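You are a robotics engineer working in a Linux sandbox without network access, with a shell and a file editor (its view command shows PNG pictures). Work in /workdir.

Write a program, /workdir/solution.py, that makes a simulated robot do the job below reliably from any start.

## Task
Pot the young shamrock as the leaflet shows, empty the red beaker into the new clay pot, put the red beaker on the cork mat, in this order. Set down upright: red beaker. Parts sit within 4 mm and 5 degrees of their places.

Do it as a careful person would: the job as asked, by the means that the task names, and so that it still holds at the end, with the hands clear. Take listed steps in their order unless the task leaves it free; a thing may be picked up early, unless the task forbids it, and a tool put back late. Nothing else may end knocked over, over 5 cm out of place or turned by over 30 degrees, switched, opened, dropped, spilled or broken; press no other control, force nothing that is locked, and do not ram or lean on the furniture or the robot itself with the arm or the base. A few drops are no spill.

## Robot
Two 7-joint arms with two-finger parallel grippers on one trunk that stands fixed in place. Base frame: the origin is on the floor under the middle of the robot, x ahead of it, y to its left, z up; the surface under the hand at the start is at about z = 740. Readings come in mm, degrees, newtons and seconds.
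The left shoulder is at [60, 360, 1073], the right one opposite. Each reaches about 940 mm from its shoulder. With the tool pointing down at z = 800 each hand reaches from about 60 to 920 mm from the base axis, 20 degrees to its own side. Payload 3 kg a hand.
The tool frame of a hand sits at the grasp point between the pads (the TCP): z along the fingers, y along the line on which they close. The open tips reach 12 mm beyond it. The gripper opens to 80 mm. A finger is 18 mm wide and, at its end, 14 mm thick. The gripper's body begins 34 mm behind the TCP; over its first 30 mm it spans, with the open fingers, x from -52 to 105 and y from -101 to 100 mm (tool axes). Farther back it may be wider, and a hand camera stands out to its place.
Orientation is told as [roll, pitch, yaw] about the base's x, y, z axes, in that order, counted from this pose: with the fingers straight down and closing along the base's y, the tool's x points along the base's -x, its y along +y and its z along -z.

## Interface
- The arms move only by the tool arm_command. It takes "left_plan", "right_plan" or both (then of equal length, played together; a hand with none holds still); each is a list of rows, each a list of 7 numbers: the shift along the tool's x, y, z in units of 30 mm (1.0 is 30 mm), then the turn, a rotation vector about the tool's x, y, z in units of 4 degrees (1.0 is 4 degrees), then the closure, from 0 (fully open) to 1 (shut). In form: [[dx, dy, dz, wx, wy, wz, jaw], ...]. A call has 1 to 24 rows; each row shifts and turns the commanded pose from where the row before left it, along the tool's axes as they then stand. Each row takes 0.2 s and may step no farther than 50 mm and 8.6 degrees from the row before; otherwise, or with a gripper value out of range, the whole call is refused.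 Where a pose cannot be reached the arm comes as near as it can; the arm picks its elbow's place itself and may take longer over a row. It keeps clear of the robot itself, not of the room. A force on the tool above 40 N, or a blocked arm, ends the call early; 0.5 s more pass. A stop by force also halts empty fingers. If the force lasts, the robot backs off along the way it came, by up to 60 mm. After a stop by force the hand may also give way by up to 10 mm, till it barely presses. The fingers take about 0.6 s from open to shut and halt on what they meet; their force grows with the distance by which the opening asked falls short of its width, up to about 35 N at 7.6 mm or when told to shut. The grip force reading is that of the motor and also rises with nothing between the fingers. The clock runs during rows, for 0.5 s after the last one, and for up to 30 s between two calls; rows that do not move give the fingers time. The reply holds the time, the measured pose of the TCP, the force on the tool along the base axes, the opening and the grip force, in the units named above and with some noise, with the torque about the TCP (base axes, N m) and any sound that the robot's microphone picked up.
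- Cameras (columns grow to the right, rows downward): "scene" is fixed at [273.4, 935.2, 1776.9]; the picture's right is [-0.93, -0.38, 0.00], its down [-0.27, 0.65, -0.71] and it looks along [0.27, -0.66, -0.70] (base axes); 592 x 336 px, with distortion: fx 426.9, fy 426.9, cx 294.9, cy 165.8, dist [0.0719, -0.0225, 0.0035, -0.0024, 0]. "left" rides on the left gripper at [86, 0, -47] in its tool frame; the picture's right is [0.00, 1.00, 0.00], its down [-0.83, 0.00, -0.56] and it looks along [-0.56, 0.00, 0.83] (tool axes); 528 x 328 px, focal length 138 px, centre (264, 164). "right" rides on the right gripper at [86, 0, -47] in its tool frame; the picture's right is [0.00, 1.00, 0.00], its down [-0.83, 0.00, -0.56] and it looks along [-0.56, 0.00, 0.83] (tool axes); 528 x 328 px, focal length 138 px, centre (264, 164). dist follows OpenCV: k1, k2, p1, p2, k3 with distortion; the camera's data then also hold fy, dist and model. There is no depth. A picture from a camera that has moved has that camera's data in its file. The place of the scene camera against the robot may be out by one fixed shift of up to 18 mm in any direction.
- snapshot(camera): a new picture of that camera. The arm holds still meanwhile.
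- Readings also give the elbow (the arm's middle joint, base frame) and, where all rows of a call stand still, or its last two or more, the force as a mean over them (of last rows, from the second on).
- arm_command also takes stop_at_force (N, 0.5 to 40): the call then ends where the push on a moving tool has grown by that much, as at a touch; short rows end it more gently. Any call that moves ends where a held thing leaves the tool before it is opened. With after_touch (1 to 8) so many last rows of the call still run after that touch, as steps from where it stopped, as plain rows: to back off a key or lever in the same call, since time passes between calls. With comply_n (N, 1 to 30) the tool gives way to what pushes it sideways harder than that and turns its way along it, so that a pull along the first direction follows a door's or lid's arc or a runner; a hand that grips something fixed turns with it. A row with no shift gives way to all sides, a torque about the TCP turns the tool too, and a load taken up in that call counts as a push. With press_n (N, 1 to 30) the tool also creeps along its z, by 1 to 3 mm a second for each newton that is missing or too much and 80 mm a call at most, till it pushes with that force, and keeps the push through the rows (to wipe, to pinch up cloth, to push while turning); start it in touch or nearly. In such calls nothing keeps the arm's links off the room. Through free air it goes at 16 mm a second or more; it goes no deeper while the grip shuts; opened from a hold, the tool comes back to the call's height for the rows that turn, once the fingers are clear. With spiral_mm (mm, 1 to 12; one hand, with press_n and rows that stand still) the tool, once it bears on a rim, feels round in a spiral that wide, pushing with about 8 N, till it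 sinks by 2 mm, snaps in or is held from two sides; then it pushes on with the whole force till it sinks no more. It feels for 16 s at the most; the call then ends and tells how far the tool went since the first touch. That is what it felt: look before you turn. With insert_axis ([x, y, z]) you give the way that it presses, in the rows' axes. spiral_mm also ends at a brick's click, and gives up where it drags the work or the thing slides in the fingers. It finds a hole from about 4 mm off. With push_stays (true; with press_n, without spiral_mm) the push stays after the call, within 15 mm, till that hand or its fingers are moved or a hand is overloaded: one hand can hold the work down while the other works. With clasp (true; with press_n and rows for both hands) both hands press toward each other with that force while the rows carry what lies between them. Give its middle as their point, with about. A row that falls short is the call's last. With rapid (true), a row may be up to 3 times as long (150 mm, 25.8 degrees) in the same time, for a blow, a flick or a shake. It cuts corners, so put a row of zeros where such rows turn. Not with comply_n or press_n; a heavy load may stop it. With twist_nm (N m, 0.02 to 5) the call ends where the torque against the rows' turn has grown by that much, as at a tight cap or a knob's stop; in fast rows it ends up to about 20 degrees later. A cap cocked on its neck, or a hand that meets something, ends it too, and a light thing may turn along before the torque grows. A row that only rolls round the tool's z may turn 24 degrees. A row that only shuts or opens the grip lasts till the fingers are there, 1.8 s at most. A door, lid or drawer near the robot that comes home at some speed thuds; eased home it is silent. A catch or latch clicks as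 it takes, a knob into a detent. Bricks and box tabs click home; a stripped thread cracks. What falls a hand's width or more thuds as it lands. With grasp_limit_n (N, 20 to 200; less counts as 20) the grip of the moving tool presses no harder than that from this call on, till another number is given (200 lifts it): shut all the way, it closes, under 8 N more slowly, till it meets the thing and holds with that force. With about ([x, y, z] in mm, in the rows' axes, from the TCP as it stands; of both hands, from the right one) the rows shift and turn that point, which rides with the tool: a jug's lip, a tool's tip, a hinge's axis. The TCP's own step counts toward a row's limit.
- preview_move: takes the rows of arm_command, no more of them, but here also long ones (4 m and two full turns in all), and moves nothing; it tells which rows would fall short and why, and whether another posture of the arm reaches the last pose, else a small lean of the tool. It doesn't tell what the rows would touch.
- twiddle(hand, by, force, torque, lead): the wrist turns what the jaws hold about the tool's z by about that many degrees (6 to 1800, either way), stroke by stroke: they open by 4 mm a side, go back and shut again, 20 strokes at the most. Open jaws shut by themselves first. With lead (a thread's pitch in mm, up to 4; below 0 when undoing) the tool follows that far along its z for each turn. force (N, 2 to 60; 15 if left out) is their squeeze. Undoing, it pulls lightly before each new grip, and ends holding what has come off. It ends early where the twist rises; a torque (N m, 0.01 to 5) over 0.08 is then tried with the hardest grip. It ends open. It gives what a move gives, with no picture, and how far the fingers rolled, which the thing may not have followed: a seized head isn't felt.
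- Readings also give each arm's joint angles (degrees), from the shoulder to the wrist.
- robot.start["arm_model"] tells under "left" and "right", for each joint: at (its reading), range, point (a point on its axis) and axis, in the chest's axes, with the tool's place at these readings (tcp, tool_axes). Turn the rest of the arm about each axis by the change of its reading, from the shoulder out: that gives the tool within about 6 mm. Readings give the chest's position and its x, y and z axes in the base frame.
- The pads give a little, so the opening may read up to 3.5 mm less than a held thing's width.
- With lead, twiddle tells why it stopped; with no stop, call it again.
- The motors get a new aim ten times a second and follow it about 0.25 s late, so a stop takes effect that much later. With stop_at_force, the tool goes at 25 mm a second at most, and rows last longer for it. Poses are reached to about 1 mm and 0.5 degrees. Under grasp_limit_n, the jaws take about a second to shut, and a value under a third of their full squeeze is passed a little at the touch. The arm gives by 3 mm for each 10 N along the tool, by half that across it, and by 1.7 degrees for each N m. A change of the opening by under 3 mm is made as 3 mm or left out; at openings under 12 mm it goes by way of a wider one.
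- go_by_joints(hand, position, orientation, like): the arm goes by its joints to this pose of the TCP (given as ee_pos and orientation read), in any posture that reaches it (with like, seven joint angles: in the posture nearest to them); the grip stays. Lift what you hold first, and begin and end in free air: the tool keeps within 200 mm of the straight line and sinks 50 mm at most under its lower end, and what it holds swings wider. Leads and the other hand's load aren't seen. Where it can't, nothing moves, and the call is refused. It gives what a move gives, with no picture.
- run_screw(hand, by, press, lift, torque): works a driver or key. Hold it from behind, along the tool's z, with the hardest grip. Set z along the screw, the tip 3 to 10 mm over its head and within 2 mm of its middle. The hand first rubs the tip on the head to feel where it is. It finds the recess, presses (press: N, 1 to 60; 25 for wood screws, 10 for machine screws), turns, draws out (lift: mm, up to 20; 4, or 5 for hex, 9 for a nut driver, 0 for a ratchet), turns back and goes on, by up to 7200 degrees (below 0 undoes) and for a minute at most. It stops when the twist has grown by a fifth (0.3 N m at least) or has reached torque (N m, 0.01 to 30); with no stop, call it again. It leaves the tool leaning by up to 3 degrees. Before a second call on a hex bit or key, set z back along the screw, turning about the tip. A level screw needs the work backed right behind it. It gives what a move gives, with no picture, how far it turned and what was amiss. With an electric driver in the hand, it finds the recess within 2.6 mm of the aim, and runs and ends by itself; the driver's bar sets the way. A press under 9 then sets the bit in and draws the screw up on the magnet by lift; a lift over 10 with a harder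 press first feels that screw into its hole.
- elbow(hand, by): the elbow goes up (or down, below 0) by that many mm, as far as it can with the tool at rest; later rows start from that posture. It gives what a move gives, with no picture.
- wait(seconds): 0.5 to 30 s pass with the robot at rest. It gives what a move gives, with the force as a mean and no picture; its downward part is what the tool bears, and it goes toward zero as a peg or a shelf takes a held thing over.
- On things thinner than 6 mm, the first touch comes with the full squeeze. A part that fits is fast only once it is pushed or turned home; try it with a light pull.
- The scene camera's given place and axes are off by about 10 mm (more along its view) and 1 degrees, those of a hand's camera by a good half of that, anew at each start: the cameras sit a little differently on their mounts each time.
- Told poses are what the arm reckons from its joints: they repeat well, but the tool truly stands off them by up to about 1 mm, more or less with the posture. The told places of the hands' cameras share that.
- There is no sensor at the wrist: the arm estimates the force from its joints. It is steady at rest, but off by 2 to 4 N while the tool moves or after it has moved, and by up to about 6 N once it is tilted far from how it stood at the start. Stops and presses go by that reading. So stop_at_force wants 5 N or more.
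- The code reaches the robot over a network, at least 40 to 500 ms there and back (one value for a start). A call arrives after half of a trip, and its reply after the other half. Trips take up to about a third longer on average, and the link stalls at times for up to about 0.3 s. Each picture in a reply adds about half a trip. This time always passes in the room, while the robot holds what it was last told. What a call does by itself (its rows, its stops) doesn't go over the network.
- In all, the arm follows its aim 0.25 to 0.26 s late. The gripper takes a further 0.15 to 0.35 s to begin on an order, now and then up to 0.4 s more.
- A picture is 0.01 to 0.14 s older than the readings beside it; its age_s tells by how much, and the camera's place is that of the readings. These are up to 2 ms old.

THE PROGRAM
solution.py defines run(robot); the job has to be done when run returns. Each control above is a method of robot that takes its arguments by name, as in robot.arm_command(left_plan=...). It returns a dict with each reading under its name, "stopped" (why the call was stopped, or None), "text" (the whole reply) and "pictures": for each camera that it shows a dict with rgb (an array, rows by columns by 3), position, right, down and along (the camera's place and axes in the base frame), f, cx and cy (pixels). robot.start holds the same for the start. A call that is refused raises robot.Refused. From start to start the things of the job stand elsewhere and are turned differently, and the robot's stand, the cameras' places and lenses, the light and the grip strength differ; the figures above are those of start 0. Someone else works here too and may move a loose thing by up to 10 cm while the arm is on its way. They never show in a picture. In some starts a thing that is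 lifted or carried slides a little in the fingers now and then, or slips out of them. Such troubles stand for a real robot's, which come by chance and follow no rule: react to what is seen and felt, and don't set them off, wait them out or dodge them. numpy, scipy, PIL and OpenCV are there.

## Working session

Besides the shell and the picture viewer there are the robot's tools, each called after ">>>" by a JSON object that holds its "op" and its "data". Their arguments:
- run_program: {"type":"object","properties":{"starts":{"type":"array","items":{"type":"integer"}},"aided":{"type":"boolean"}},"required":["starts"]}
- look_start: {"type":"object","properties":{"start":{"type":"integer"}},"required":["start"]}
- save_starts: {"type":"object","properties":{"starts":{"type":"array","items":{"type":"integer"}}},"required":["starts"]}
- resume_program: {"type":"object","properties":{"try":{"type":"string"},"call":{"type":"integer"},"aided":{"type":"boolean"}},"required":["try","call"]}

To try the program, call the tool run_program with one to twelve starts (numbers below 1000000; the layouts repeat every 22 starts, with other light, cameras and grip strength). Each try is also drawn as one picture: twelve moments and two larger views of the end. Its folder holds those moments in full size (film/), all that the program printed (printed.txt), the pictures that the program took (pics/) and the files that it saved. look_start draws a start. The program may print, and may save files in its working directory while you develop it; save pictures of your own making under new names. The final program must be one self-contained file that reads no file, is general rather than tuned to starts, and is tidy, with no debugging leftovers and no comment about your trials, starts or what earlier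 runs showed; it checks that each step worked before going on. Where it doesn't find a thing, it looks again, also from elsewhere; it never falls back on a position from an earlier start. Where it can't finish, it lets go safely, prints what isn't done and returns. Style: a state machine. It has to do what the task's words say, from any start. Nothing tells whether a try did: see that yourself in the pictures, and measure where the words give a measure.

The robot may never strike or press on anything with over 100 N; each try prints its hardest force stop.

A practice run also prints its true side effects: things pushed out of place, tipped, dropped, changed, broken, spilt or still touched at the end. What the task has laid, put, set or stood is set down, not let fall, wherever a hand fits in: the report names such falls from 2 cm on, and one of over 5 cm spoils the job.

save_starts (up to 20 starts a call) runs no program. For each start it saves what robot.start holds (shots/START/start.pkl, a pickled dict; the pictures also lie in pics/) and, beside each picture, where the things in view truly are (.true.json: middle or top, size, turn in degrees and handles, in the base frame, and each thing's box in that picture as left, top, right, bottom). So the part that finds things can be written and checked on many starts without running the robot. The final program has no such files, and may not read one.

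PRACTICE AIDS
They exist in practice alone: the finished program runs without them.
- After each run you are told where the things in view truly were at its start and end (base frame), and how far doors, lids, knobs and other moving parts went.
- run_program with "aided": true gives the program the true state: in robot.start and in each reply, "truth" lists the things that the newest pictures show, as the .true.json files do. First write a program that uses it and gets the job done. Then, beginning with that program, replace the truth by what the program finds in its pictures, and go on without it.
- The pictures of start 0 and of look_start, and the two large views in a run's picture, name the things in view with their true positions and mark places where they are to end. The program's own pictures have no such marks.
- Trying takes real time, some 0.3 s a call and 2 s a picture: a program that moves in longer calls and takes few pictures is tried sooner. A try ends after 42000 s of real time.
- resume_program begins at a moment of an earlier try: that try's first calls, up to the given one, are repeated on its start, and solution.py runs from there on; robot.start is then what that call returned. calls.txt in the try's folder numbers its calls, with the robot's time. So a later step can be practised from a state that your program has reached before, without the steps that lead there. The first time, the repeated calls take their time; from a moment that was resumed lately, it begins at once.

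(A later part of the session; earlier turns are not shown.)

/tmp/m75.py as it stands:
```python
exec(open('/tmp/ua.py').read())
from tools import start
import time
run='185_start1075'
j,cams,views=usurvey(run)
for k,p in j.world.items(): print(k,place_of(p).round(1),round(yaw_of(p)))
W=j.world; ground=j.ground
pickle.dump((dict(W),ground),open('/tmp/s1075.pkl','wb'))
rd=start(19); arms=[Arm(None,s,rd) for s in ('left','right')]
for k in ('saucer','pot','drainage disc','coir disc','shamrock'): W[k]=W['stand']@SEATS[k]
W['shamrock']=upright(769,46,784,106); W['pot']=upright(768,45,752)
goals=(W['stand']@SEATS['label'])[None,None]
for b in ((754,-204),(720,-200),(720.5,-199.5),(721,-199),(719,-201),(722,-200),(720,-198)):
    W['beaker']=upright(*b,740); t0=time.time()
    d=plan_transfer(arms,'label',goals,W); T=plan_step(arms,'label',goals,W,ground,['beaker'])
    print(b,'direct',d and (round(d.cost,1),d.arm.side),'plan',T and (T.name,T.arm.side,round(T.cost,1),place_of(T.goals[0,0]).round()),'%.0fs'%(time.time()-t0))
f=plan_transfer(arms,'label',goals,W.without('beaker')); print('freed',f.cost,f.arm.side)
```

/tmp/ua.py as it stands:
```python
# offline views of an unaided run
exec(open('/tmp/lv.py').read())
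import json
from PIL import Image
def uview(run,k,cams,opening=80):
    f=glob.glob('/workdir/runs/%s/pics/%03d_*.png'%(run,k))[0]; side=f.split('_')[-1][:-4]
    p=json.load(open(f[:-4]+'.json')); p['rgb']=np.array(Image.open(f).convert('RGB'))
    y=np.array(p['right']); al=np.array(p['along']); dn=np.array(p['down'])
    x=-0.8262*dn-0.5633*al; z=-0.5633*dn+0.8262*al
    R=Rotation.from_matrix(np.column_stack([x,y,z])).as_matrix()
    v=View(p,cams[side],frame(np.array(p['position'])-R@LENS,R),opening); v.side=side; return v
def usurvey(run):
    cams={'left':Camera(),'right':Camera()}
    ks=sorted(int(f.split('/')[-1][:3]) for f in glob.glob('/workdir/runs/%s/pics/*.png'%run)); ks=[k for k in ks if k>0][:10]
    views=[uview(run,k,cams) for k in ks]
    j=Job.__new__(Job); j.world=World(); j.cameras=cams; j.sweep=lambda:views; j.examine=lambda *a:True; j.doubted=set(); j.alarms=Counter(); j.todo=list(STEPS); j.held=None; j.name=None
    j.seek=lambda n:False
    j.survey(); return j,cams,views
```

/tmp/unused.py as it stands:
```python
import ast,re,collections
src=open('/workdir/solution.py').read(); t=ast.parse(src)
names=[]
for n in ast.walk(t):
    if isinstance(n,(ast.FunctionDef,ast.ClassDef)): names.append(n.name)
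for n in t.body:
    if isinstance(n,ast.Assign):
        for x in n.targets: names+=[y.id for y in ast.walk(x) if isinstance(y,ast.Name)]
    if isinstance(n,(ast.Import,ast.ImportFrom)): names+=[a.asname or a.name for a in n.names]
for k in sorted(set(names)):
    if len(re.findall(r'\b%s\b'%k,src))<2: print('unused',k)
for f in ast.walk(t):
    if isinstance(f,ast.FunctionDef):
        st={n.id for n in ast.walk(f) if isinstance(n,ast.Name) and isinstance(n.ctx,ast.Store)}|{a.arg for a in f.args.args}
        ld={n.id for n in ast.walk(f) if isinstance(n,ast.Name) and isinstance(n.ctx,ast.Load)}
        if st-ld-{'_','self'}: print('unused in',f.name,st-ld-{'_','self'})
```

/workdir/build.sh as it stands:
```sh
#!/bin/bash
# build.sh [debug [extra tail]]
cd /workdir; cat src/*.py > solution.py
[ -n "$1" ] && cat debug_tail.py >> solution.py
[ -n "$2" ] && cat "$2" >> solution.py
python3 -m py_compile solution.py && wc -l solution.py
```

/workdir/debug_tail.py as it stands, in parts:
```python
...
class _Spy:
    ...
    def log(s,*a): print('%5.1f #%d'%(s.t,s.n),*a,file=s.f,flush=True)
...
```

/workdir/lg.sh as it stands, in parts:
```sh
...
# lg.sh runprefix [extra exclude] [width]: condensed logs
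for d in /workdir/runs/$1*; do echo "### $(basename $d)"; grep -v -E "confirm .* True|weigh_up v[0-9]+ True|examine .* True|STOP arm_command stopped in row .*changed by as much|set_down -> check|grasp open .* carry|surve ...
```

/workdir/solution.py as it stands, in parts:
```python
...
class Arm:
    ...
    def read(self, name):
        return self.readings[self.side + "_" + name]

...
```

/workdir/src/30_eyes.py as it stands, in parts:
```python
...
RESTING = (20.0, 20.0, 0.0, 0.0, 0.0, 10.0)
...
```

```bash
cd /workdir; grep "REL beak" runs/1[3-8]*_start*/log.txt | awk '{dx=$12-$8; dy=$13-$9; if (dx*dx+dy*dy>9) printf "%s %s %s (%.1f %.1f z%.1f) d(%.1f %.1f)\n", substr($1,6,14),$6,$7,$8,$9,$10,dx,dy}' | head -50; echo; grep -h "REL beak" runs/1[3-8]*_start*/log.txt | awk '{dx=$12-$8; dy=$13-$9; if (dx*dx+dy*dy<=9) printf "%s/%s/%.1f ", $6,$7,$10}' | cut -c1-1500
```

```text
132_start1004/ o52.8 t4 (3.6 -0.2 z2.1) d(-4.5 -0.3)
132_start1013/ o52.2 t4 (4.6 -0.6 z4.1) d(4.2 2.8)
133_start1004/ o52.8 t3 (3.1 -1.0 z2.1) d(-4.2 -0.2)
133_start1013/ o53.1 t1 (1.8 -0.8 z1.1) d(-2.1 -7.8)
133_start327/l o53.2 t0 (-0.3 -0.2 z1.1) d(5.1 -2.4)
133_start327/l o52.8 t0 (0.1 -1.1 z1.1) d(10.5 2.4)
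133_start334/l o52.8 t0 (1.2 -0.5 z1.1) d(-5.2 3.3)
133_start334/l o52.8 t1 (-0.6 0.4 z1.1) d(-1.8 12.1)
133_start338/l o52.7 t3 (1.2 0.8 z3.1) d(4.0 -0.8)
133_start338/l o53.5 t0 (1.2 0.2 z1.1) d(4.8 3.7)
133_start344/l o54.0 t0 (2.2 0.1 z0.1) d(2.6 1.6)
133_start350/l o52.6 t0 (1.8 -0.1 z-5.9) d(0.0 3.6)
134_start1013/ o53.4 t0 (2.4 0.0 z1.1) d(1.5 2.8)
134_start327/l o53.2 t0 (1.2 -0.7 z0.1) d(-4.9 2.8)
134_start374/l o53.7 t3 (-0.3 -0.8 z2.1) d(5.0 0.1)
134_start382/l o53.9 t0 (0.7 0.9 z1.1) d(-7.9 3.3)
138_start1024/ o52.9 t0 (1.4 -0.9 z1.1) d(-3.9 3.2)
143_start1024/ o53.0 t0 (0.7 -0.5 z1.1) d(-5.6 -1.6)
143_start1024/ o53.6 t0 (0.0 0.2 z1.1) d(-5.5 4.7)
143_start1028/ o54.4 t1 (0.2 0.6 z1.1) d(-1.8 3.7)
143_start1028/ o54.4 t0 (2.4 -0.6 z1.1) d(-6.3 3.7)
143_start372/l o53.3 t0 (1.0 -0.3 z0.1) d(-0.8 -2.9)
143_start372/l o52.4 t2 (2.8 0.7 z-10.9) d(3.2 0.0)
143_start382/l o53.6 t1 (-0.3 -1.0 z1.1) d(7.0 3.0)
143_start382/l o53.9 t0 (1.2 0.2 z1.1) d(-8.5 2.5)
144_start404/l o53.0 t7 (2.6 -1.5 z3.1) d(8.6 0.8)
144_start404/l o53.3 t0 (2.7 -0.7 z0.1) d(-4.3 -2.5)
156_start1049/ o54.0 t1 (0.4 -0.6 z1.1) d(-7.8 -2.8)
156_start382/l o52.5 t2 (2.4 -0.8 z3.1) d(-3.2 0.5)
166_start1044/ o54.2 t0 (3.0 0.0 z0.1) d(-3.0 3.0)
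173_start2011/ o52.8 t6 (0.7 -0.7 z2.1) d(7.1 0.0)
173_start2011/ o53.0 t0 (-0.5 0.9 z0.1) d(2.9 -3.0)
173_start2020/ o53.9 t0 (1.5 0.7 z1.1) d(-9.5 -3.2)
173_start2023/ o53.4 t0 (0.2 0.2 z1.1) d(-7.5 -2.9)
183_start2024/ o54.0 t0 (1.0 0.8 z1.1) d(-6.9 1.8)
183_start2025/ o53.5 t0 (1.0 -0.3 z0.1) d(-1.8 -2.6)

o52.8/t0/0.1 o52.5/t1/3.1 o54.1/t1/1.1 o53.1/t0/1.1 o53.7/t0/1.1 o53.9/t0/0.1 o53.5/t0/0.1 o53.4/t0/1.1 o53.2/t0/0.1 o54.0/t0/0.1 o52.8/t0/1.1 o52.8/t0/1.1 o52.5/t0/1.1 o53.2/t0/1.1 o53.8/t0/1.1 o53.7/t0/1.1 o54.0/t1/0.1 o54.4/t0/0.1 o54.4/t0/1.1 o53.3/t0/0.1 o53.3/t0/1.1 o53.5/t0/0.1 o53.2/t0/1.1 o53.2/t0/0.1 o53.2/t1/0.1 o53.6/t0/1.1 o53.5/t0/0.1 o53.3/t0/0.1 o53.3/t1/1.1 o53.8/t0/0.1 o53.8/t0/0.1 o54.3/t0/0.1 o54.3/t0/1.1 o53.9/t1/1.1 o53.0/t1/2.1 o53.9/t1/1.1 o54.5/t0/1.1 o54.5/t0/1.1 o53.6/t1/2.1 o54.5/t0/1.1 o53.2/t2/1.1 o53.2/t0/1.1 o53.0/t0/1.1 o52.5/t1/-0.9 o53.9/t0/0.1 o52.8/t0/1.1 o53.5/t0/1.1 o53.7/t0/1.1 o52.9/t0/1.1 o54.4/t0/1.1 o52.9/t0/-4.9 o52.9/t0/1.1 o53.8/t0/0.1 o53.8/t0/0.1 o53.8/t0/1.1 o53.3/t0/0.1 o53.3/t0/0.1 o53.3/t0/1.1 o53.4/t2/2.1 o53.9/t0/1.1 o52.8/t2/0.1 o53.5/t0/1.1 o52.9/t0/1.1 o53.1/t2/2.1 o53.8/t0/1.1 o54.9/t0/0.1 o53.2/t2/1.1 o53.5/t0/1.1 o53.9/t0/0.1 o54.2/t0/1.1 o53.6/t0/1.1 o54.4/t0/1.1 o54.2/t0/0.1 o54.0/t0/1.1 o54.0/t0/1.1 o54.1/t1/0.1 o54.7/t0/0.1 o53.8/t0/1.1 o54.1/t0/0.1 o54.3/t0/1.1 o54.2/t0/0.1 o54.2/t0/0.1 o54.2/t0/0.1 o52.4/t3/-1.9 o53.8/t0/1.1 o53.6/t0/1.1 o54.0/t0/1.1 o53.6/t0/0.1 o53.4/t0/1.1 o52.6/t0/1.1 o54.1/t0/0.1 o53.9/t0/0.1 o53.9/t0/0.1 o54.3/t0/0.1 o54.5/t0/0.1 o53.6/t0/1.1 o53.0/t3/2.1 o53.4/t0/1.1 o53.2/t0/1.1 o53.2/t0/0.1 o52.9/t1/0.1 o52.9/t0/1.1 o53.8/t1/0.1 o53.0/t0/1.1 
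```

```bash
cd /workdir; python3 /tmp/m75.py | tail -8
./build.sh debug
```

```text
(754, -204) direct None plan ('beaker', 'right', np.float64(2.5), array([ 680., -220.,  740.])) 1s
(720, -200) direct None plan ('beaker', 'right', np.float64(2.4), array([ 660., -200.,  740.])) 1s
(720.5, -199.5) direct None plan ('beaker', 'right', np.float64(2.4), array([ 660., -200.,  740.])) 1s
(721, -199) direct None plan ('beaker', 'right', np.float64(2.4), array([ 660., -200.,  740.])) 1s
(719, -201) direct (np.float64(10.0), 'right') plan ('label', 'right', np.float64(10.0), array([764., -56., 747.])) 1s
(722, -200) direct None plan ('beaker', 'right', np.float64(2.4), array([ 660., -200.,  740.])) 1s
(720, -198) direct None plan ('beaker', 'right', np.float64(2.4), array([ 660., -200.,  740.])) 1s
freed 9.387204625763452 right
2084 solution.py
```

>>> {"op": "run_program", "data": {"starts": [1073,1075,2029,2030,2031,2032], "aided": true}}

```text
start 1073: the program ran to its end; ended at 773 s after 446 calls; force stops 0; side effects: none; picture: runs/186_start1073/film.png
truly, at the start (base frame, mm): wooden pot stand middle [769.0, -23.0, 750.0], turned -91.0 degrees; yellow name label middle [627.0, -185.0, 769.0], turned -111.0 degrees; glazed saucer middle [648.0, 228.0, 753.0], turned -1.0 degrees; new clay pot middle [867.0, 312.0, 783.0], turned 82.0 degrees; drainage disc middle [642.0, 467.0, 746.0], turned -122.0 degrees; coir disc middle [774.0, 154.0, 747.0], turned -65.0 degrees; young shamrock middle [823.0, -156.0, 763.0], turned -2.0 degrees; red beaker middle [572.0, -20.0, 810.0], turned -14.0 degrees; cork mat top [729.0, -318.0, 745.0], turned 124.0 degrees; third young leaf tuft middle [799.0, -148.0, 838.0], turned to 0.0 degrees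 (shut -45.0, open 60.0); fourth young leaf tuft middle [807.0, -177.0, 836.0], turned to 0.0 degrees (shut -45.0, open 60.0); little label block middle [627.0, -185.0, 750.0], turned -111.0 degrees
truly, at the end (base frame, mm): wooden pot stand middle [769.0, -23.0, 750.0], turned -91.0 degrees; yellow name label middle [681.0, -20.0, 769.0], turned -91.0 degrees; glazed saucer middle [785.0, -22.0, 759.0], turned -34.0 degrees; new clay pot middle [785.0, -23.0, 795.0], turned 67.0 degrees; young shamrock middle [787.0, -22.0, 807.0], turned 15.0 degrees; red beaker middle [731.0, -318.0, 816.0], turned -17.0 degrees; cork mat top [729.0, -317.0, 745.0], turned 124.0 degrees
truly, parts that move: third young leaf tuft turns from -45 (shut) to 60 (open) degrees: 0 at the start, -0.4 to 0 on the way, -0.3 at the end; fourth young leaf tuft turns from -45 (shut) to 60 (open) degrees: 0 at the start, -12.3 to 0 on the way, -0.6 at the end; second young leaf tuft turns from -45 (shut) to 60 (open) degrees: 0 at the start, -21.1 to 0 on the way, -0.7 at the end; first young leaf tuft turns from -45 (shut) to 60 (open) degrees: 0 at the start, 0 to 0 on the way, -0 at the end; fifth young leaf tuft turns from -45 (shut) to 60 (open) degrees: 0 at the start, 0 to 0 on the way, 0 at the end

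start 1075: the program ran to its end; ended at 805 s after 444 calls; force stops 0; side effects: none; picture: runs/186_start1075/film.png
truly, at the start (base frame, mm): wooden pot stand middle [766.0, 30.0, 750.0], turned -2.0 degrees; yellow name label middle [616.0, -68.0, 769.0], turned -73.0 degrees; glazed saucer middle [581.0, 285.0, 753.0], turned -114.0 degrees; new clay pot middle [802.0, 271.0, 783.0], turned -66.0 degrees; drainage disc middle [566.0, 469.0, 746.0], turned 144.0 degrees; coir disc middle [919.0, 421.0, 747.0], turned 4.0 degrees; young shamrock middle [877.0, -241.0, 763.0], turned 70.0 degrees; red beaker middle [754.0, -204.0, 810.0], turned -40.0 degrees; cork mat top [777.0, -384.0, 745.0], turned -10.0 degrees; second young leaf tuft middle [851.0, -232.0, 834.0], turned to 0.0 degrees (shut -45.0, open 60.0); third young leaf tuft middle [861.0, -262.0, 838.0], turned to 0.0 degrees (shut -45.0, open 60.0); first young leaf tuft middle [879.0, -212.0, 830.0], turned to 0.0 degrees (shut -45.0, open 60.0); fourth young leaf tuft middle [891.0, -263.0, 836.0], turned to 0.0 degrees (shut -45.0, open 60.0); fifth young leaf tuft middle [903.0, -234.0, 834.0], turned to 0.0 degrees (shut -45.0, open 60.0)
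truly, at the end (base frame, mm): wooden pot stand middle [766.0, 30.0, 750.0], turned -2.0 degrees; yellow name label middle [763.0, -57.0, 769.0], turned -2.0 degrees; glazed saucer middle [765.0, 47.0, 759.0], turned -148.0 degrees; new clay pot middle [766.0, 46.0, 795.0], turned -82.0 degrees; young shamrock middle [770.0, 47.0, 807.0], turned 103.0 degrees; red beaker middle [779.0, -386.0, 816.0], turned -75.0 degrees; cork mat top [777.0, -384.0, 745.0], turned -10.0 degrees
truly, parts that move: second young leaf tuft turns from -45 (shut) to 60 (open) degrees: 0 at the start, -21 to 0 on the way, -0.5 at the end; third young leaf tuft turns from -45 (shut) to 60 (open) degrees: 0 at the start, -0.5 to 0 on the way, -0.2 at the end; first young leaf tuft turns from -45 (shut) to 60 (open) degrees: 0 at the start, 0 to 0 on the way, 0 at the end; fourth young leaf tuft turns from -45 (shut) to 60 (open) degrees: 0 at the start, -12.2 to 0 on the way, -0.6 at the end; fifth young leaf tuft turns from -45 (shut) to 60 (open) degrees: 0 at the start, 0 to 0 on the way, -0 at the end

start 2029: the program ran to its end; ended at 819 s after 368 calls; force stops 0; side effects: none; picture: runs/186_start2029/film.png
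truly, at the start (base frame, mm): wooden pot stand middle [825.0, -74.0, 750.0], turned -103.0 degrees; yellow name label middle [619.0, -177.0, 769.0], turned -100.0 degrees; glazed saucer middle [604.0, 239.0, 753.0], turned -179.0 degrees; new clay pot middle [765.0, 288.0, 783.0], turned 89.0 degrees; drainage disc middle [590.0, 386.0, 746.0], turned -158.0 degrees; coir disc middle [742.0, 449.0, 747.0], turned -146.0 degrees; young shamrock middle [622.0, -1.0, 763.0], turned 142.0 degrees; red beaker middle [863.0, -316.0, 810.0], turned 91.0 degrees; cork mat top [653.0, -369.0, 745.0], turned -50.0 degrees; fifth young leaf tuft middle [624.0, 27.0, 834.0], turned to 0.0 degrees (shut -45.0, open 60.0); fourth young leaf tuft middle [648.0, 7.0, 836.0], turned to 0.0 degrees (shut -45.0, open 60.0); first young leaf tuft middle [595.0, 11.0, 830.0], turned to 0.0 degrees (shut -45.0, open 60.0); third young leaf tuft middle [637.0, -21.0, 838.0], turned to 0.0 degrees (shut -45.0, open 60.0); second young leaf tuft middle [605.0, -23.0, 834.0], turned to 0.0 degrees (shut -45.0, open 60.0); little label block middle [619.0, -177.0, 750.0], turned -100.0 degrees; cork mat middle [653.0, -369.0, 743.0], turned -50.0 degrees
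truly, at the end (base frame, mm): wooden pot stand middle [799.0, -88.0, 750.0], turned -103.0 degrees; yellow name label middle [714.0, -69.0, 769.0], turned -103.0 degrees; glazed saucer middle [815.0, -91.0, 759.0], turned 136.0 degrees; new clay pot middle [815.0, -91.0, 795.0], turned 59.0 degrees; young shamrock middle [815.0, -91.0, 807.0], turned 135.0 degrees; red beaker middle [653.0, -369.0, 816.0], turned 57.0 degrees; cork mat top [653.0, -369.0, 745.0], turned -50.0 degrees
truly, parts that move: fifth young leaf tuft turns from -45 (shut) to 60 (open) degrees: 0 at the start, -31.6 to 0 on the way, -0.5 at the end; fourth young leaf tuft turns from -45 (shut) to 60 (open) degrees: 0 at the start, 0 to 0 on the way, 0 at the end; first young leaf tuft turns from -45 (shut) to 60 (open) degrees: 0 at the start, -0.9 to 0 on the way, -0.5 at the end; third young leaf tuft turns from -45 (shut) to 60 (open) degrees: 0 at the start, 0 to 0 on the way, -0 at the end; second young leaf tuft turns from -45 (shut) to 60 (open) degrees: 0 at the start, -16.9 to 0 on the way, -0.6 at the end

start 2030: the program ran to its end; ended at 698 s after 309 calls; force stops 0; side effects: none; picture: runs/186_start2030/film.png
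truly, at the start (base frame, mm): wooden pot stand middle [777.0, -128.0, 750.0], turned 170.0 degrees; yellow name label middle [590.0, -256.0, 769.0], turned -67.0 degrees; glazed saucer middle [579.0, 125.0, 753.0], turned 49.0 degrees; new clay pot middle [823.0, 127.0, 783.0], turned -66.0 degrees; drainage disc middle [587.0, -81.0, 746.0], turned -30.0 degrees; coir disc middle [802.0, 365.0, 747.0], turned -135.0 degrees; young shamrock middle [851.0, -303.0, 763.0], turned -164.0 degrees; red beaker middle [774.0, -474.0, 810.0], turned 117.0 degrees; cork mat top [608.0, -421.0, 745.0], turned -1.0 degrees; cork mat middle [608.0, -421.0, 743.0], turned -1.0 degrees; little label block middle [590.0, -256.0, 750.0], turned -67.0 degrees
truly, at the end (base frame, mm): wooden pot stand middle [790.0, -47.0, 750.0], turned 171.0 degrees; yellow name label middle [804.0, 39.0, 769.0], turned 170.0 degrees; glazed saucer middle [787.0, -62.0, 759.0], turned 7.0 degrees; new clay pot middle [787.0, -62.0, 795.0], turned -74.0 degrees; young shamrock middle [789.0, -62.0, 807.0], turned -154.0 degrees; red beaker middle [609.0, -421.0, 816.0], turned 140.0 degrees; cork mat middle [608.0, -421.0, 743.0], turned -1.0 degrees
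truly, parts that move: fifth young leaf tuft turns from -45 (shut) to 60 (open) degrees: 0 at the start, -28.2 to 0 on the way, -0.5 at the end; fourth young leaf tuft turns from -45 (shut) to 60 (open) degrees: 0 at the start, 0 to 0 on the way, -0 at the end; first young leaf tuft turns from -45 (shut) to 60 (open) degrees: 0 at the start, -2.2 to 0 on the way, -0.5 at the end; third young leaf tuft turns from -45 (shut) to 60 (open) degrees: 0 at the start, 0 to 0 on the way, 0 at the end; second young leaf tuft turns from -45 (shut) to 60 (open) degrees: 0 at the start, -17.9 to 0 on the way, -0.6 at the end

start 2031: the program ran to its end; ended at 847 s after 414 calls; force stops 0; side effects: none; picture: runs/186_start2031/film.png
truly, at the start (base frame, mm): wooden pot stand middle [790.0, 17.0, 750.0], turned -84.0 degrees; yellow name label middle [616.0, -98.0, 769.0], turned -112.0 degrees; glazed saucer middle [758.0, 406.0, 753.0], turned 171.0 degrees; new clay pot middle [734.0, 223.0, 783.0], turned -177.0 degrees; drainage disc middle [604.0, 92.0, 746.0], turned 88.0 degrees; coir disc middle [615.0, 495.0, 747.0], turned -107.0 degrees; young shamrock middle [840.0, -154.0, 763.0], turned 45.0 degrees; red beaker middle [663.0, -397.0, 810.0], turned 152.0 degrees; cork mat top [589.0, -211.0, 745.0], turned 91.0 degrees; cork mat middle [589.0, -211.0, 743.0], turned 91.0 degrees; third young leaf tuft middle [818.0, -166.0, 838.0], turned to 0.0 degrees (shut -45.0, open 60.0); fourth young leaf tuft middle [844.0, -180.0, 836.0], turned to 0.0 degrees (shut -45.0, open 60.0); second young leaf tuft middle [820.0, -134.0, 834.0], turned to 0.0 degrees (shut -45.0, open 60.0)
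truly, at the end (base frame, mm): wooden pot stand middle [766.0, 30.0, 750.0], turned -84.0 degrees; yellow name label middle [678.0, 22.0, 769.0], turned -84.0 degrees; glazed saucer middle [782.0, 31.0, 759.0], turned 161.0 degrees; new clay pot middle [782.0, 31.0, 795.0], turned 130.0 degrees; young shamrock middle [782.0, 31.0, 807.0], turned 62.0 degrees; red beaker middle [590.0, -211.0, 816.0], turned -147.0 degrees; cork mat top [589.0, -211.0, 745.0], turned 91.0 degrees
truly, parts that move: third young leaf tuft turns from -45 (shut) to 60 (open) degrees: 0 at the start, -0.7 to 0.4 on the way, -0.6 at the end; fourth young leaf tuft turns from -45 (shut) to 60 (open) degrees: 0 at the start, -12.1 to 0 on the way, -0.2 at the end; second young leaf tuft turns from -45 (shut) to 60 (open) degrees: 0 at the start, -21.4 to 0 on the way, -0.6 at the end; first young leaf tuft turns from -45 (shut) to 60 (open) degrees: 0 at the start, -0.9 to 0 on the way, -0.7 at the end; fifth young leaf tuft turns from -45 (shut) to 60 (open) degrees: 0 at the start, -30 to 0 on the way, -0.5 at the end

start 2032: the program ran to its end; ended at 915 s after 530 calls; force stops 0; side effects: none; picture: runs/186_start2032/film.png
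truly, at the start (base frame, mm): wooden pot stand middle [644.0, -73.0, 750.0], turned -92.0 degrees; yellow name label middle [609.0, -264.0, 769.0], turned -98.0 degrees; glazed saucer middle [855.0, 298.0, 753.0], turned -52.0 degrees; new clay pot middle [633.0, 181.0, 783.0], turned 176.0 degrees; drainage disc middle [805.0, 76.0, 746.0], turned 131.0 degrees; coir disc middle [857.0, -25.0, 747.0], turned -115.0 degrees; young shamrock middle [901.0, -130.0, 763.0], turned -116.0 degrees; red beaker middle [705.0, -257.0, 810.0], turned -72.0 degrees; cork mat top [732.0, -480.0, 745.0], turned -73.0 degrees; little label block middle [609.0, -264.0, 750.0], turned -98.0 degrees
truly, at the end (base frame, mm): wooden pot stand middle [644.0, -73.0, 750.0], turned -92.0 degrees; yellow name label middle [557.0, -69.0, 769.0], turned -91.0 degrees; glazed saucer middle [661.0, -73.0, 759.0], turned -89.0 degrees; new clay pot middle [661.0, -73.0, 795.0], turned -171.0 degrees; young shamrock middle [661.0, -73.0, 807.0], turned -119.0 degrees; red beaker middle [732.0, -480.0, 816.0], turned 117.0 degrees; cork mat top [732.0, -480.0, 745.0], turned -73.0 degrees
truly, parts that move: fourth young leaf tuft turns from -45 (shut) to 60 (open) degrees: 0 at the start, -36.7 to 0.6 on the way, -0.6 at the end; fifth young leaf tuft turns from -45 (shut) to 60 (open) degrees: 0 at the start, -32 to 0 on the way, -0.1 at the end; third young leaf tuft turns from -45 (shut) to 60 (open) degrees: 0 at the start, -3.5 to 6.8 on the way, -0.3 at the end; first young leaf tuft turns from -45 (shut) to 60 (open) degrees: 0 at the start, -15.6 to 6.4 on the way, 0.7 at the end; second young leaf tuft turns from -45 (shut) to 60 (open) degrees: 0 at the start, -21.7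 to 0.1 on the way, -0.7 at the end
```

```bash
cd /workdir; for s in 1073 1075 2029 2030 2031 2032; do echo "--- $s"; cat runs/186_start$s/printed.txt; grep -E "choose|POUR|MOVED|STOP.*left the|END|SEEN (sham|beak)" runs/186_start$s/log.txt | sed 's/choose == //; s/(.s cpu)//' | cut -c1-175 | awk '!/: (saucer|pot|drainage disc|coir disc) (left|right) grip[0-9]+ cost[0-9]+  $/' ; done
```

```text
--- 1073
167.3 #86    STOP arm_command stopped in row 18 (left hand): the held thing left the tool; the commanded pose is now the
167.3 #86    MOVED coir disc [774.0, 154.0, 747.0] [6. 3. 0.] yaw -3.0 tilt 0 arm_command tcp [-132.  312.   35.] -> [-31. -43. 128.]
231.0 #121    MOVED drainage disc [788.0, -21.0, 795.0] [ -2.  -2. -30.] yaw 0.0 tilt 0 arm_command tcp [-2.  0. 12.] -> [-1. -0. 13.]
296.7 #157 coir disc: label right grip7 cost8  
334.2 #179    MOVED coir disc [788.0, -24.0, 777.0] [-3.  1.  0.] yaw 0.0 tilt 0 arm_command tcp [ 9. -1. 45.] -> [ 7. -0. 46.]
356.4 #193 shamrock: shamrock right grip2 cost5  
399.1 #218 SEEN shamrock 0.7 seen (0.6,0.6) TRUEMISS (-0.3,1.0) z784 tilt0 yaw -91
399.1 #218 label: beaker left grip0 cost3 ASIDE [600. 220. 740.] 
455.7 #258 label: label left grip0 cost5  
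490.3 #283 soil: beaker right grip0 cost8  
546.4 #311 POUR (260, -60, 65) az -85 plant-rel 260 e(-1.1,0.5,-0.8) e(0.5,0.2,1.0) TRUEMISS (-0.3,1.0) z784 tilt0
584.7 #331 POURED TRUEMISS (-0.3,1.0) z784 tilt0 TRUEMISS (-0.3,-0.0) z771 tilt0 TRUEMISS (-0.3,-0.0) z752 tilt0
592.2 #334 POUR (60, 60, 30) az 75 plant-rel 60 e(-1.1,0.5,-0.8) e(-0.7,0.8,0.4 t0/1) TRUEMISS (-0.3,1.0) z784 tilt0
667.7 #375 POURED TRUEMISS (-1.3,2.0) z784 tilt0 TRUEMISS (-1.3,1.0) z771 tilt0 TRUEMISS (-0.3,-0.0) z752 tilt0
677.8 #380    MOVED beaker [731.0, -319.0, 816.0] [  0. -13.   0.] yaw -11.0 tilt 0 arm_command tcp [ -2.   2. -14.] -> [ -2.   2. -14.]
679.0 #381    MOVED beaker [731.0, -332.0, 816.0] [4. 9. 0.] yaw -1.0 tilt 0 arm_command tcp [ -2.  15. -14.] -> [ -2.  15. -14.]
693.4 #390 SEEN beaker 8.4  TRUEMISS (-8.3,-1.6) z746 tilt0 yaw -91
693.4 #390 beaker: beaker right grip0 cost2  
743.5 #428 SEEN beaker 2.1  TRUEMISS (-1.9,-1.1) z746 tilt0 yaw -91
772.5 #446 END todo [] [] sauc (-1.3,-0.0) z746 tilt0 pot (-0.3,-0.0) z752 tilt0 drai (-0.3,1.0) z759 tilt0 coir (-1.3,1.0) z771 tilt0 sham (-1.3,2.0) z784 tilt0 labe (-1.5,-0
--- 1075
179.4 #90    MOVED drainage disc [766.0, 47.0, 793.0] [  3.  -2. -28.] yaw 1.0 tilt 0 arm_command tcp [ 2.  0. 12.] -> [ 2.  0. 12.]
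192.9 #97 drainage disc: label left grip7 cost9  
301.7 #156 shamrock: beaker right grip0 cost2 ASIDE [ 720. -200.  740.] 
355.1 #193 shamrock: shamrock right grip2 cost5  
398.7 #217 SEEN shamrock 1.9 seen (0.0,1.2) TRUEMISS (1.4,2.1) z784 tilt0 yaw -2
398.7 #217 label: beaker right grip0 cost2 ASIDE [ 660. -200.  740.] 
453.9 #255 label: label right grip4 cost10  
491.0 #278 soil: beaker left grip0 cost7  
550.7 #306 POUR (350, 60, 65) az 93 plant-rel 350 e(0.4,-2.5,-0.8) e(1.4,0.8,1.4) TRUEMISS (1.4,2.1) z784 tilt0
591.6 #326 POURED TRUEMISS (1.4,1.1) z784 tilt0 TRUEMISS (0.4,0.0) z771 tilt0 TRUEMISS (-0.6,-0.0) z752 tilt0
600.6 #329 POUR (200, -60, 48) az -57 plant-rel 200 e(0.4,-2.5,-0.8) e(1.1,0.8,2.1) TRUEMISS (1.4,1.1) z784 tilt0
680.9 #370 POURED TRUEMISS (3.4,1.1) z784 tilt0 TRUEMISS (1.4,0.1) z771 tilt0 TRUEMISS (-0.6,-0.0) z752 tilt0
706.9 #385 beaker: beaker right grip0 cost3  
771.7 #426 SEEN beaker 2.7  TRUEMISS (2.3,-1.6) z746 tilt0 yaw -2
804.5 #444 END todo [] [] sauc (-1.6,1.0) z746 tilt0 pot (-0.6,-0.0) z752 tilt0 drai (2.5,-0.9) z759 tilt0 coir (2.4,0.1) z771 tilt0 sham (3.4,1.1) z784 tilt0 labe (0.0,0.4) z
--- 2029
 69.2 #29 saucer: stand right grip4 cost6 ASIDE [800. -89. 740.] 
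211.4 #97 drainage disc: drainage disc left grip1 cost5 ASIDE [560. 180. 740.] (22s cpu)
338.5 #146 coir disc: coir disc left grip1 cost5 ASIDE [560. 180. 740.] (16s cpu)
455.6 #194 shamrock: shamrock right grip0 cost3  
508.9 #221 SEEN shamrock 1.5 seen (0.4,-1.3) TRUEMISS (0.5,-0.5) z784 tilt0 yaw -102
508.9 #221 label: label left grip0 cost5  
555.3 #246 soil: beaker right grip0 cost9  
609.4 #271 POUR (130, -60, 65) az -96 plant-rel 129 e(-0.3,0.4,-0.8) e(-0.2,0.7,1.5) TRUEMISS (0.5,-0.5) z784 tilt0
654.5 #291 POURED TRUEMISS (0.5,-0.5) z784 tilt0 TRUEMISS (0.3,0.5) z771 tilt0 TRUEMISS (-0.7,0.3) z752 tilt0
663.1 #294 POUR (290, 60, 30) az 67 plant-rel 292 e(-0.3,0.4,-0.8) e(-0.3,0.3,1.3 t0/1) TRUEMISS (0.5,-0.5) z784 tilt0
752.9 #335 POURED TRUEMISS (-0.7,0.3) z784 tilt0 TRUEMISS (0.1,1.5) z771 tilt0 TRUEMISS (-0.7,0.3) z752 tilt0
782.3 #350 SEEN beaker 0.5  TRUEMISS (0.0,0.0) z746 tilt0 yaw -102
818.7 #368 END todo [] [] sauc (-0.7,0.3) z746 tilt0 pot (-0.7,0.3) z752 tilt0 drai (-0.9,1.2) z759 tilt0 coir (0.1,1.5) z771 tilt0 sham (-0.7,0.3) z784 tilt0 labe (0.6,0.4) z
--- 2030
 72.1 #29 saucer: stand right grip3 cost4 ASIDE [ 778. -128.  740.] 
 80.8 #30    MOVED stand [777.0, -128.0, 750.0] [12. 81.  0.] yaw 1.0 tilt 0 arm_command tcp [  21. -129.  163.] -> [-78.  -1.  55.]
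296.3 #130 shamrock: shamrock right grip0 cost3  
355.2 #159 SEEN shamrock 0.8 seen (-0.2,-0.7) TRUEMISS (-1.4,-1.0) z784 tilt0 yaw 171
355.2 #159 label: label left grip6 cost12  
423.6 #189 soil: beaker right grip0 cost5  
482.6 #214 POUR (60, -60, 65) az -94 plant-rel 60 e(0.2,0.9,-0.8) e(-0.3,0.0,0.6 t0/1) TRUEMISS (-0.4,-0.9) z784 tilt0
528.9 #234 POURED TRUEMISS (-0.4,-0.9) z784 tilt0 TRUEMISS (-0.5,0.1) z771 tilt0 TRUEMISS (0.6,-0.7) z752 tilt0
538.6 #237 POUR (210, 60, 48) az 57 plant-rel 211 e(0.2,0.9,-0.8) e(0.6,-1.0,1.1 t0/1) TRUEMISS (-0.4,-0.9) z784 tilt0
632.8 #278 POURED TRUEMISS (-1.4,-1.0) z784 tilt0 TRUEMISS (-0.5,0.1) z771 tilt0 TRUEMISS (0.6,-0.7) z752 tilt0
665.4 #294 SEEN beaker 0.7  TRUEMISS (1.0,0.0) z746 tilt0 yaw 171
697.5 #309 END todo [] [] sauc (0.6,-0.7) z746 tilt0 pot (0.6,-0.7) z752 tilt0 drai (-0.4,-0.9) z759 tilt0 coir (-0.5,0.1) z771 tilt0 sham (-1.4,-1.0) z784 tilt0 labe (-0.4,0.
--- 2031
 68.1 #29 saucer: stand right grip21 cost4 ASIDE [765.  33. 740.] 
102.8 #47 saucer: pot left grip1 cost2 ASIDE [620. 260. 740.] (30s cpu)
266.1 #116    MOVED drainage disc [604.0, 92.0, 746.0] [15. 58.  0.] yaw -3.0 tilt 0 arm_command tcp [-174.  388.  374.] -> [ 8. -3. 55.]
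266.1 #117    MOVED drainage disc [619.0, 150.0, 746.0] [ 4. 18.  0.] yaw -2.0 tilt 0 snapshot tcp [ -7. -61.  55.] -> [-619. -150. -746.]
346.6 #156 drainage disc: label left grip5 cost13  
471.2 #216 shamrock: shamrock right grip2 cost5  
518.2 #240 SEEN shamrock 3.2 seen (1.0,-3.1) TRUEMISS (1.5,-2.1) z784 tilt0 yaw -84
518.2 #240 shamrock: shamrock left grip0 cost3  
558.8 #266 SEEN shamrock 1.0 seen (1.1,-0.3) TRUEMISS (0.7,0.0) z784 tilt0 yaw -84
558.8 #266 label: label left grip3 cost6  
597.6 #289 soil: beaker right grip0 cost6  
651.5 #317 POUR (200, -90, 65) az -97 plant-rel 201 e(0.7,0.7,-0.8) e(0.6,-0.3,-0.3 t0/1) TRUEMISS (0.7,0.0) z784 tilt0
693.4 #337 POURED TRUEMISS (0.7,0.0) z784 tilt0 TRUEMISS (0.7,0.0) z771 tilt0 TRUEMISS (0.7,0.0) z752 tilt0
700.7 #340 POUR (20, 60, 30) az 84 plant-rel 22 e(0.7,0.7,-0.8) e(0.4,0.5,-0.4) TRUEMISS (0.7,0.0) z784 tilt0
783.7 #381 POURED TRUEMISS (0.7,0.0) z784 tilt0 TRUEMISS (-0.3,0.1) z771 tilt0 TRUEMISS (0.7,0.0) z752 tilt0
811.3 #396 SEEN beaker 1.4  TRUEMISS (-0.0,-1.0) z746 tilt0 yaw -84
846.5 #414 END todo [] [] sauc (0.7,0.0) z746 tilt0 pot (0.7,0.0) z752 tilt0 drai (-0.5,-1.9) z759 tilt0 coir (-0.3,0.1) z771 tilt0 sham (0.7,0.0) z784 tilt0 labe (-1.2,-0.9) 
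--- 2032
 85.1 #35    MOVED saucer [855.0, 298.0, 753.0] [-56.  27.   1.] yaw 1.0 tilt 0 arm_command tcp [-44.  77. 142.] -> [-43.  76.  53.]
124.0 #58    STOP arm_command stopped in row 4 (left hand): the held thing left the tool; the commanded pose is now the 
267.7 #139 coir disc: shamrock right grip6 cost16 ASIDE [ 840. -220.  740.] 
365.7 #199 shamrock: shamrock right grip0 cost3  
407.7 #224    MOVED shamrock [684.0, -77.0, 813.0] [ 4. -1. -6.] yaw 9.0 tilt 8 arm_command tcp [-14.  -6.  88.] -> [-14.  -6.  88.]
412.1 #227 shamrock: shamrock left grip0 cost2  
463.3 #265 shamrock: shamrock left grip102 cost5 ASIDE [700. 140. 740.] 
496.5 #288 shamrock: shamrock left grip2 cost4  
525.5 #309 SEEN shamrock 0.9 seen (-0.8,0.6) TRUEMISS (-0.6,1.0) z784 tilt0 yaw -92
525.5 #309 label: label left grip6 cost9  
561.8 #332 soil: beaker right grip0 cost4  (10s cpu)
621.7 #357 POUR (130, -60, 65) az 10 plant-rel 129 e(-0.3,0.0,-0.8) e(-0.3,-1.4,-0.5) TRUEMISS (-0.6,1.0) z784 tilt0
659.9 #377 POURED TRUEMISS (-0.6,1.0) z784 tilt0 TRUEMISS (-0.5,-2.0) z771 tilt0 TRUEMISS (-0.6,1.0) z752 tilt0
681.8 #392 soil: beaker right grip0 cost9  
734.4 #417 POUR (350, -90, 65) az -129 plant-rel 350 e(-0.3,0.0,-0.8) e(0.2,0.5,0.5) TRUEMISS (-0.6,1.0) z784 tilt0
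810.8 #458 POURED TRUEMISS (-0.6,1.0) z784 tilt0 TRUEMISS (-0.5,-2.0) z771 tilt0 TRUEMISS (-0.6,1.0) z752 tilt0
839.8 #474 SEEN beaker 4.5  TRUEMISS (3.8,-1.2) z746 tilt0 yaw -92
839.8 #474 beaker: beaker right grip0 cost2  
887.9 #512 SEEN beaker 1.0  TRUEMISS (0.0,0.0) z746 tilt0 yaw -92
915.2 #530 END todo [] [] sauc (-0.6,1.0) z746 tilt0 pot (-0.6,1.0) z752 tilt0 drai (0.5,-3.0) z759 tilt0 coir (-0.5,-2.0) z771 tilt0 sham (-0.6,1.0) z784 tilt0 labe (-1.0,0.4
```

```bash
cd /workdir; python3 - <<'EOF'
import glob,re,numpy as np
R=[]
for f in sorted(glob.glob('/workdir/runs/1[3-8]*_start*/log.txt')):
    if int(f.split('/')[-2][:3])<134: continue
    T=open(f).read()
    s=re.findall(r'SEEN shamrock ([\d.]+) seen \(([-\d.]+),([-\d.]+)\) TRUEMISS \(([-\d.]+),([-\d.]+)\)',T); p=re.findall(r'POURED TRUEMISS \(([-\d.]+),([-\d.]+)\)',T)
    if s and len(p)>=2 and 'END todo []' in T:
        a=np.array(s[-1],float); b=np.array(p[-1],float); R.append((np.hypot(*b),a[0],np.hypot(*a[3:]),np.hypot(*(b-a[3:])),np.hypot(*(a[1:3]-a[3:])),f.split('/')[-2]))
R.sort(reverse=True); print(len(R))
for r in R[:8]: print('final %.1f seen %.1f true %.1f shove %.1f err %.1f %s'%r)
A=np.array([r[:5] for r in R]); print('rms',np.sqrt((A**2).mean(0)).round(2))
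EOF
./build.sh; python3 /tmp/unused.py; awk 'length>120' solution.py; mkdir -p tmp/bak187; cp src/*.py tmp/bak187/; cp solution.py tmp/clean_187.py
```

```text
48
final 3.6 seen 1.9 true 2.5 shove 2.2 err 1.7 186_start1075
final 2.9 seen 1.7 true 1.5 shove 1.4 err 0.5 143_start1013
final 2.5 seen 1.5 true 2.5 shove 0.0 err 0.9 156_start1049
final 2.4 seen 1.8 true 1.7 shove 1.0 err 1.1 143_start382
final 2.4 seen 0.7 true 1.0 shove 1.4 err 1.0 186_start1073
final 2.3 seen 1.0 true 1.9 shove 1.0 err 1.8 183_start2026
final 2.2 seen 1.1 true 1.1 shove 1.0 err 0.8 156_start1044
final 2.2 seen 0.4 true 0.8 shove 1.4 err 1.1 183_start1066
rms [1.67 1.24 1.35 1.01 1.  ]
1965 solution.py
unused in search {'score'}
```

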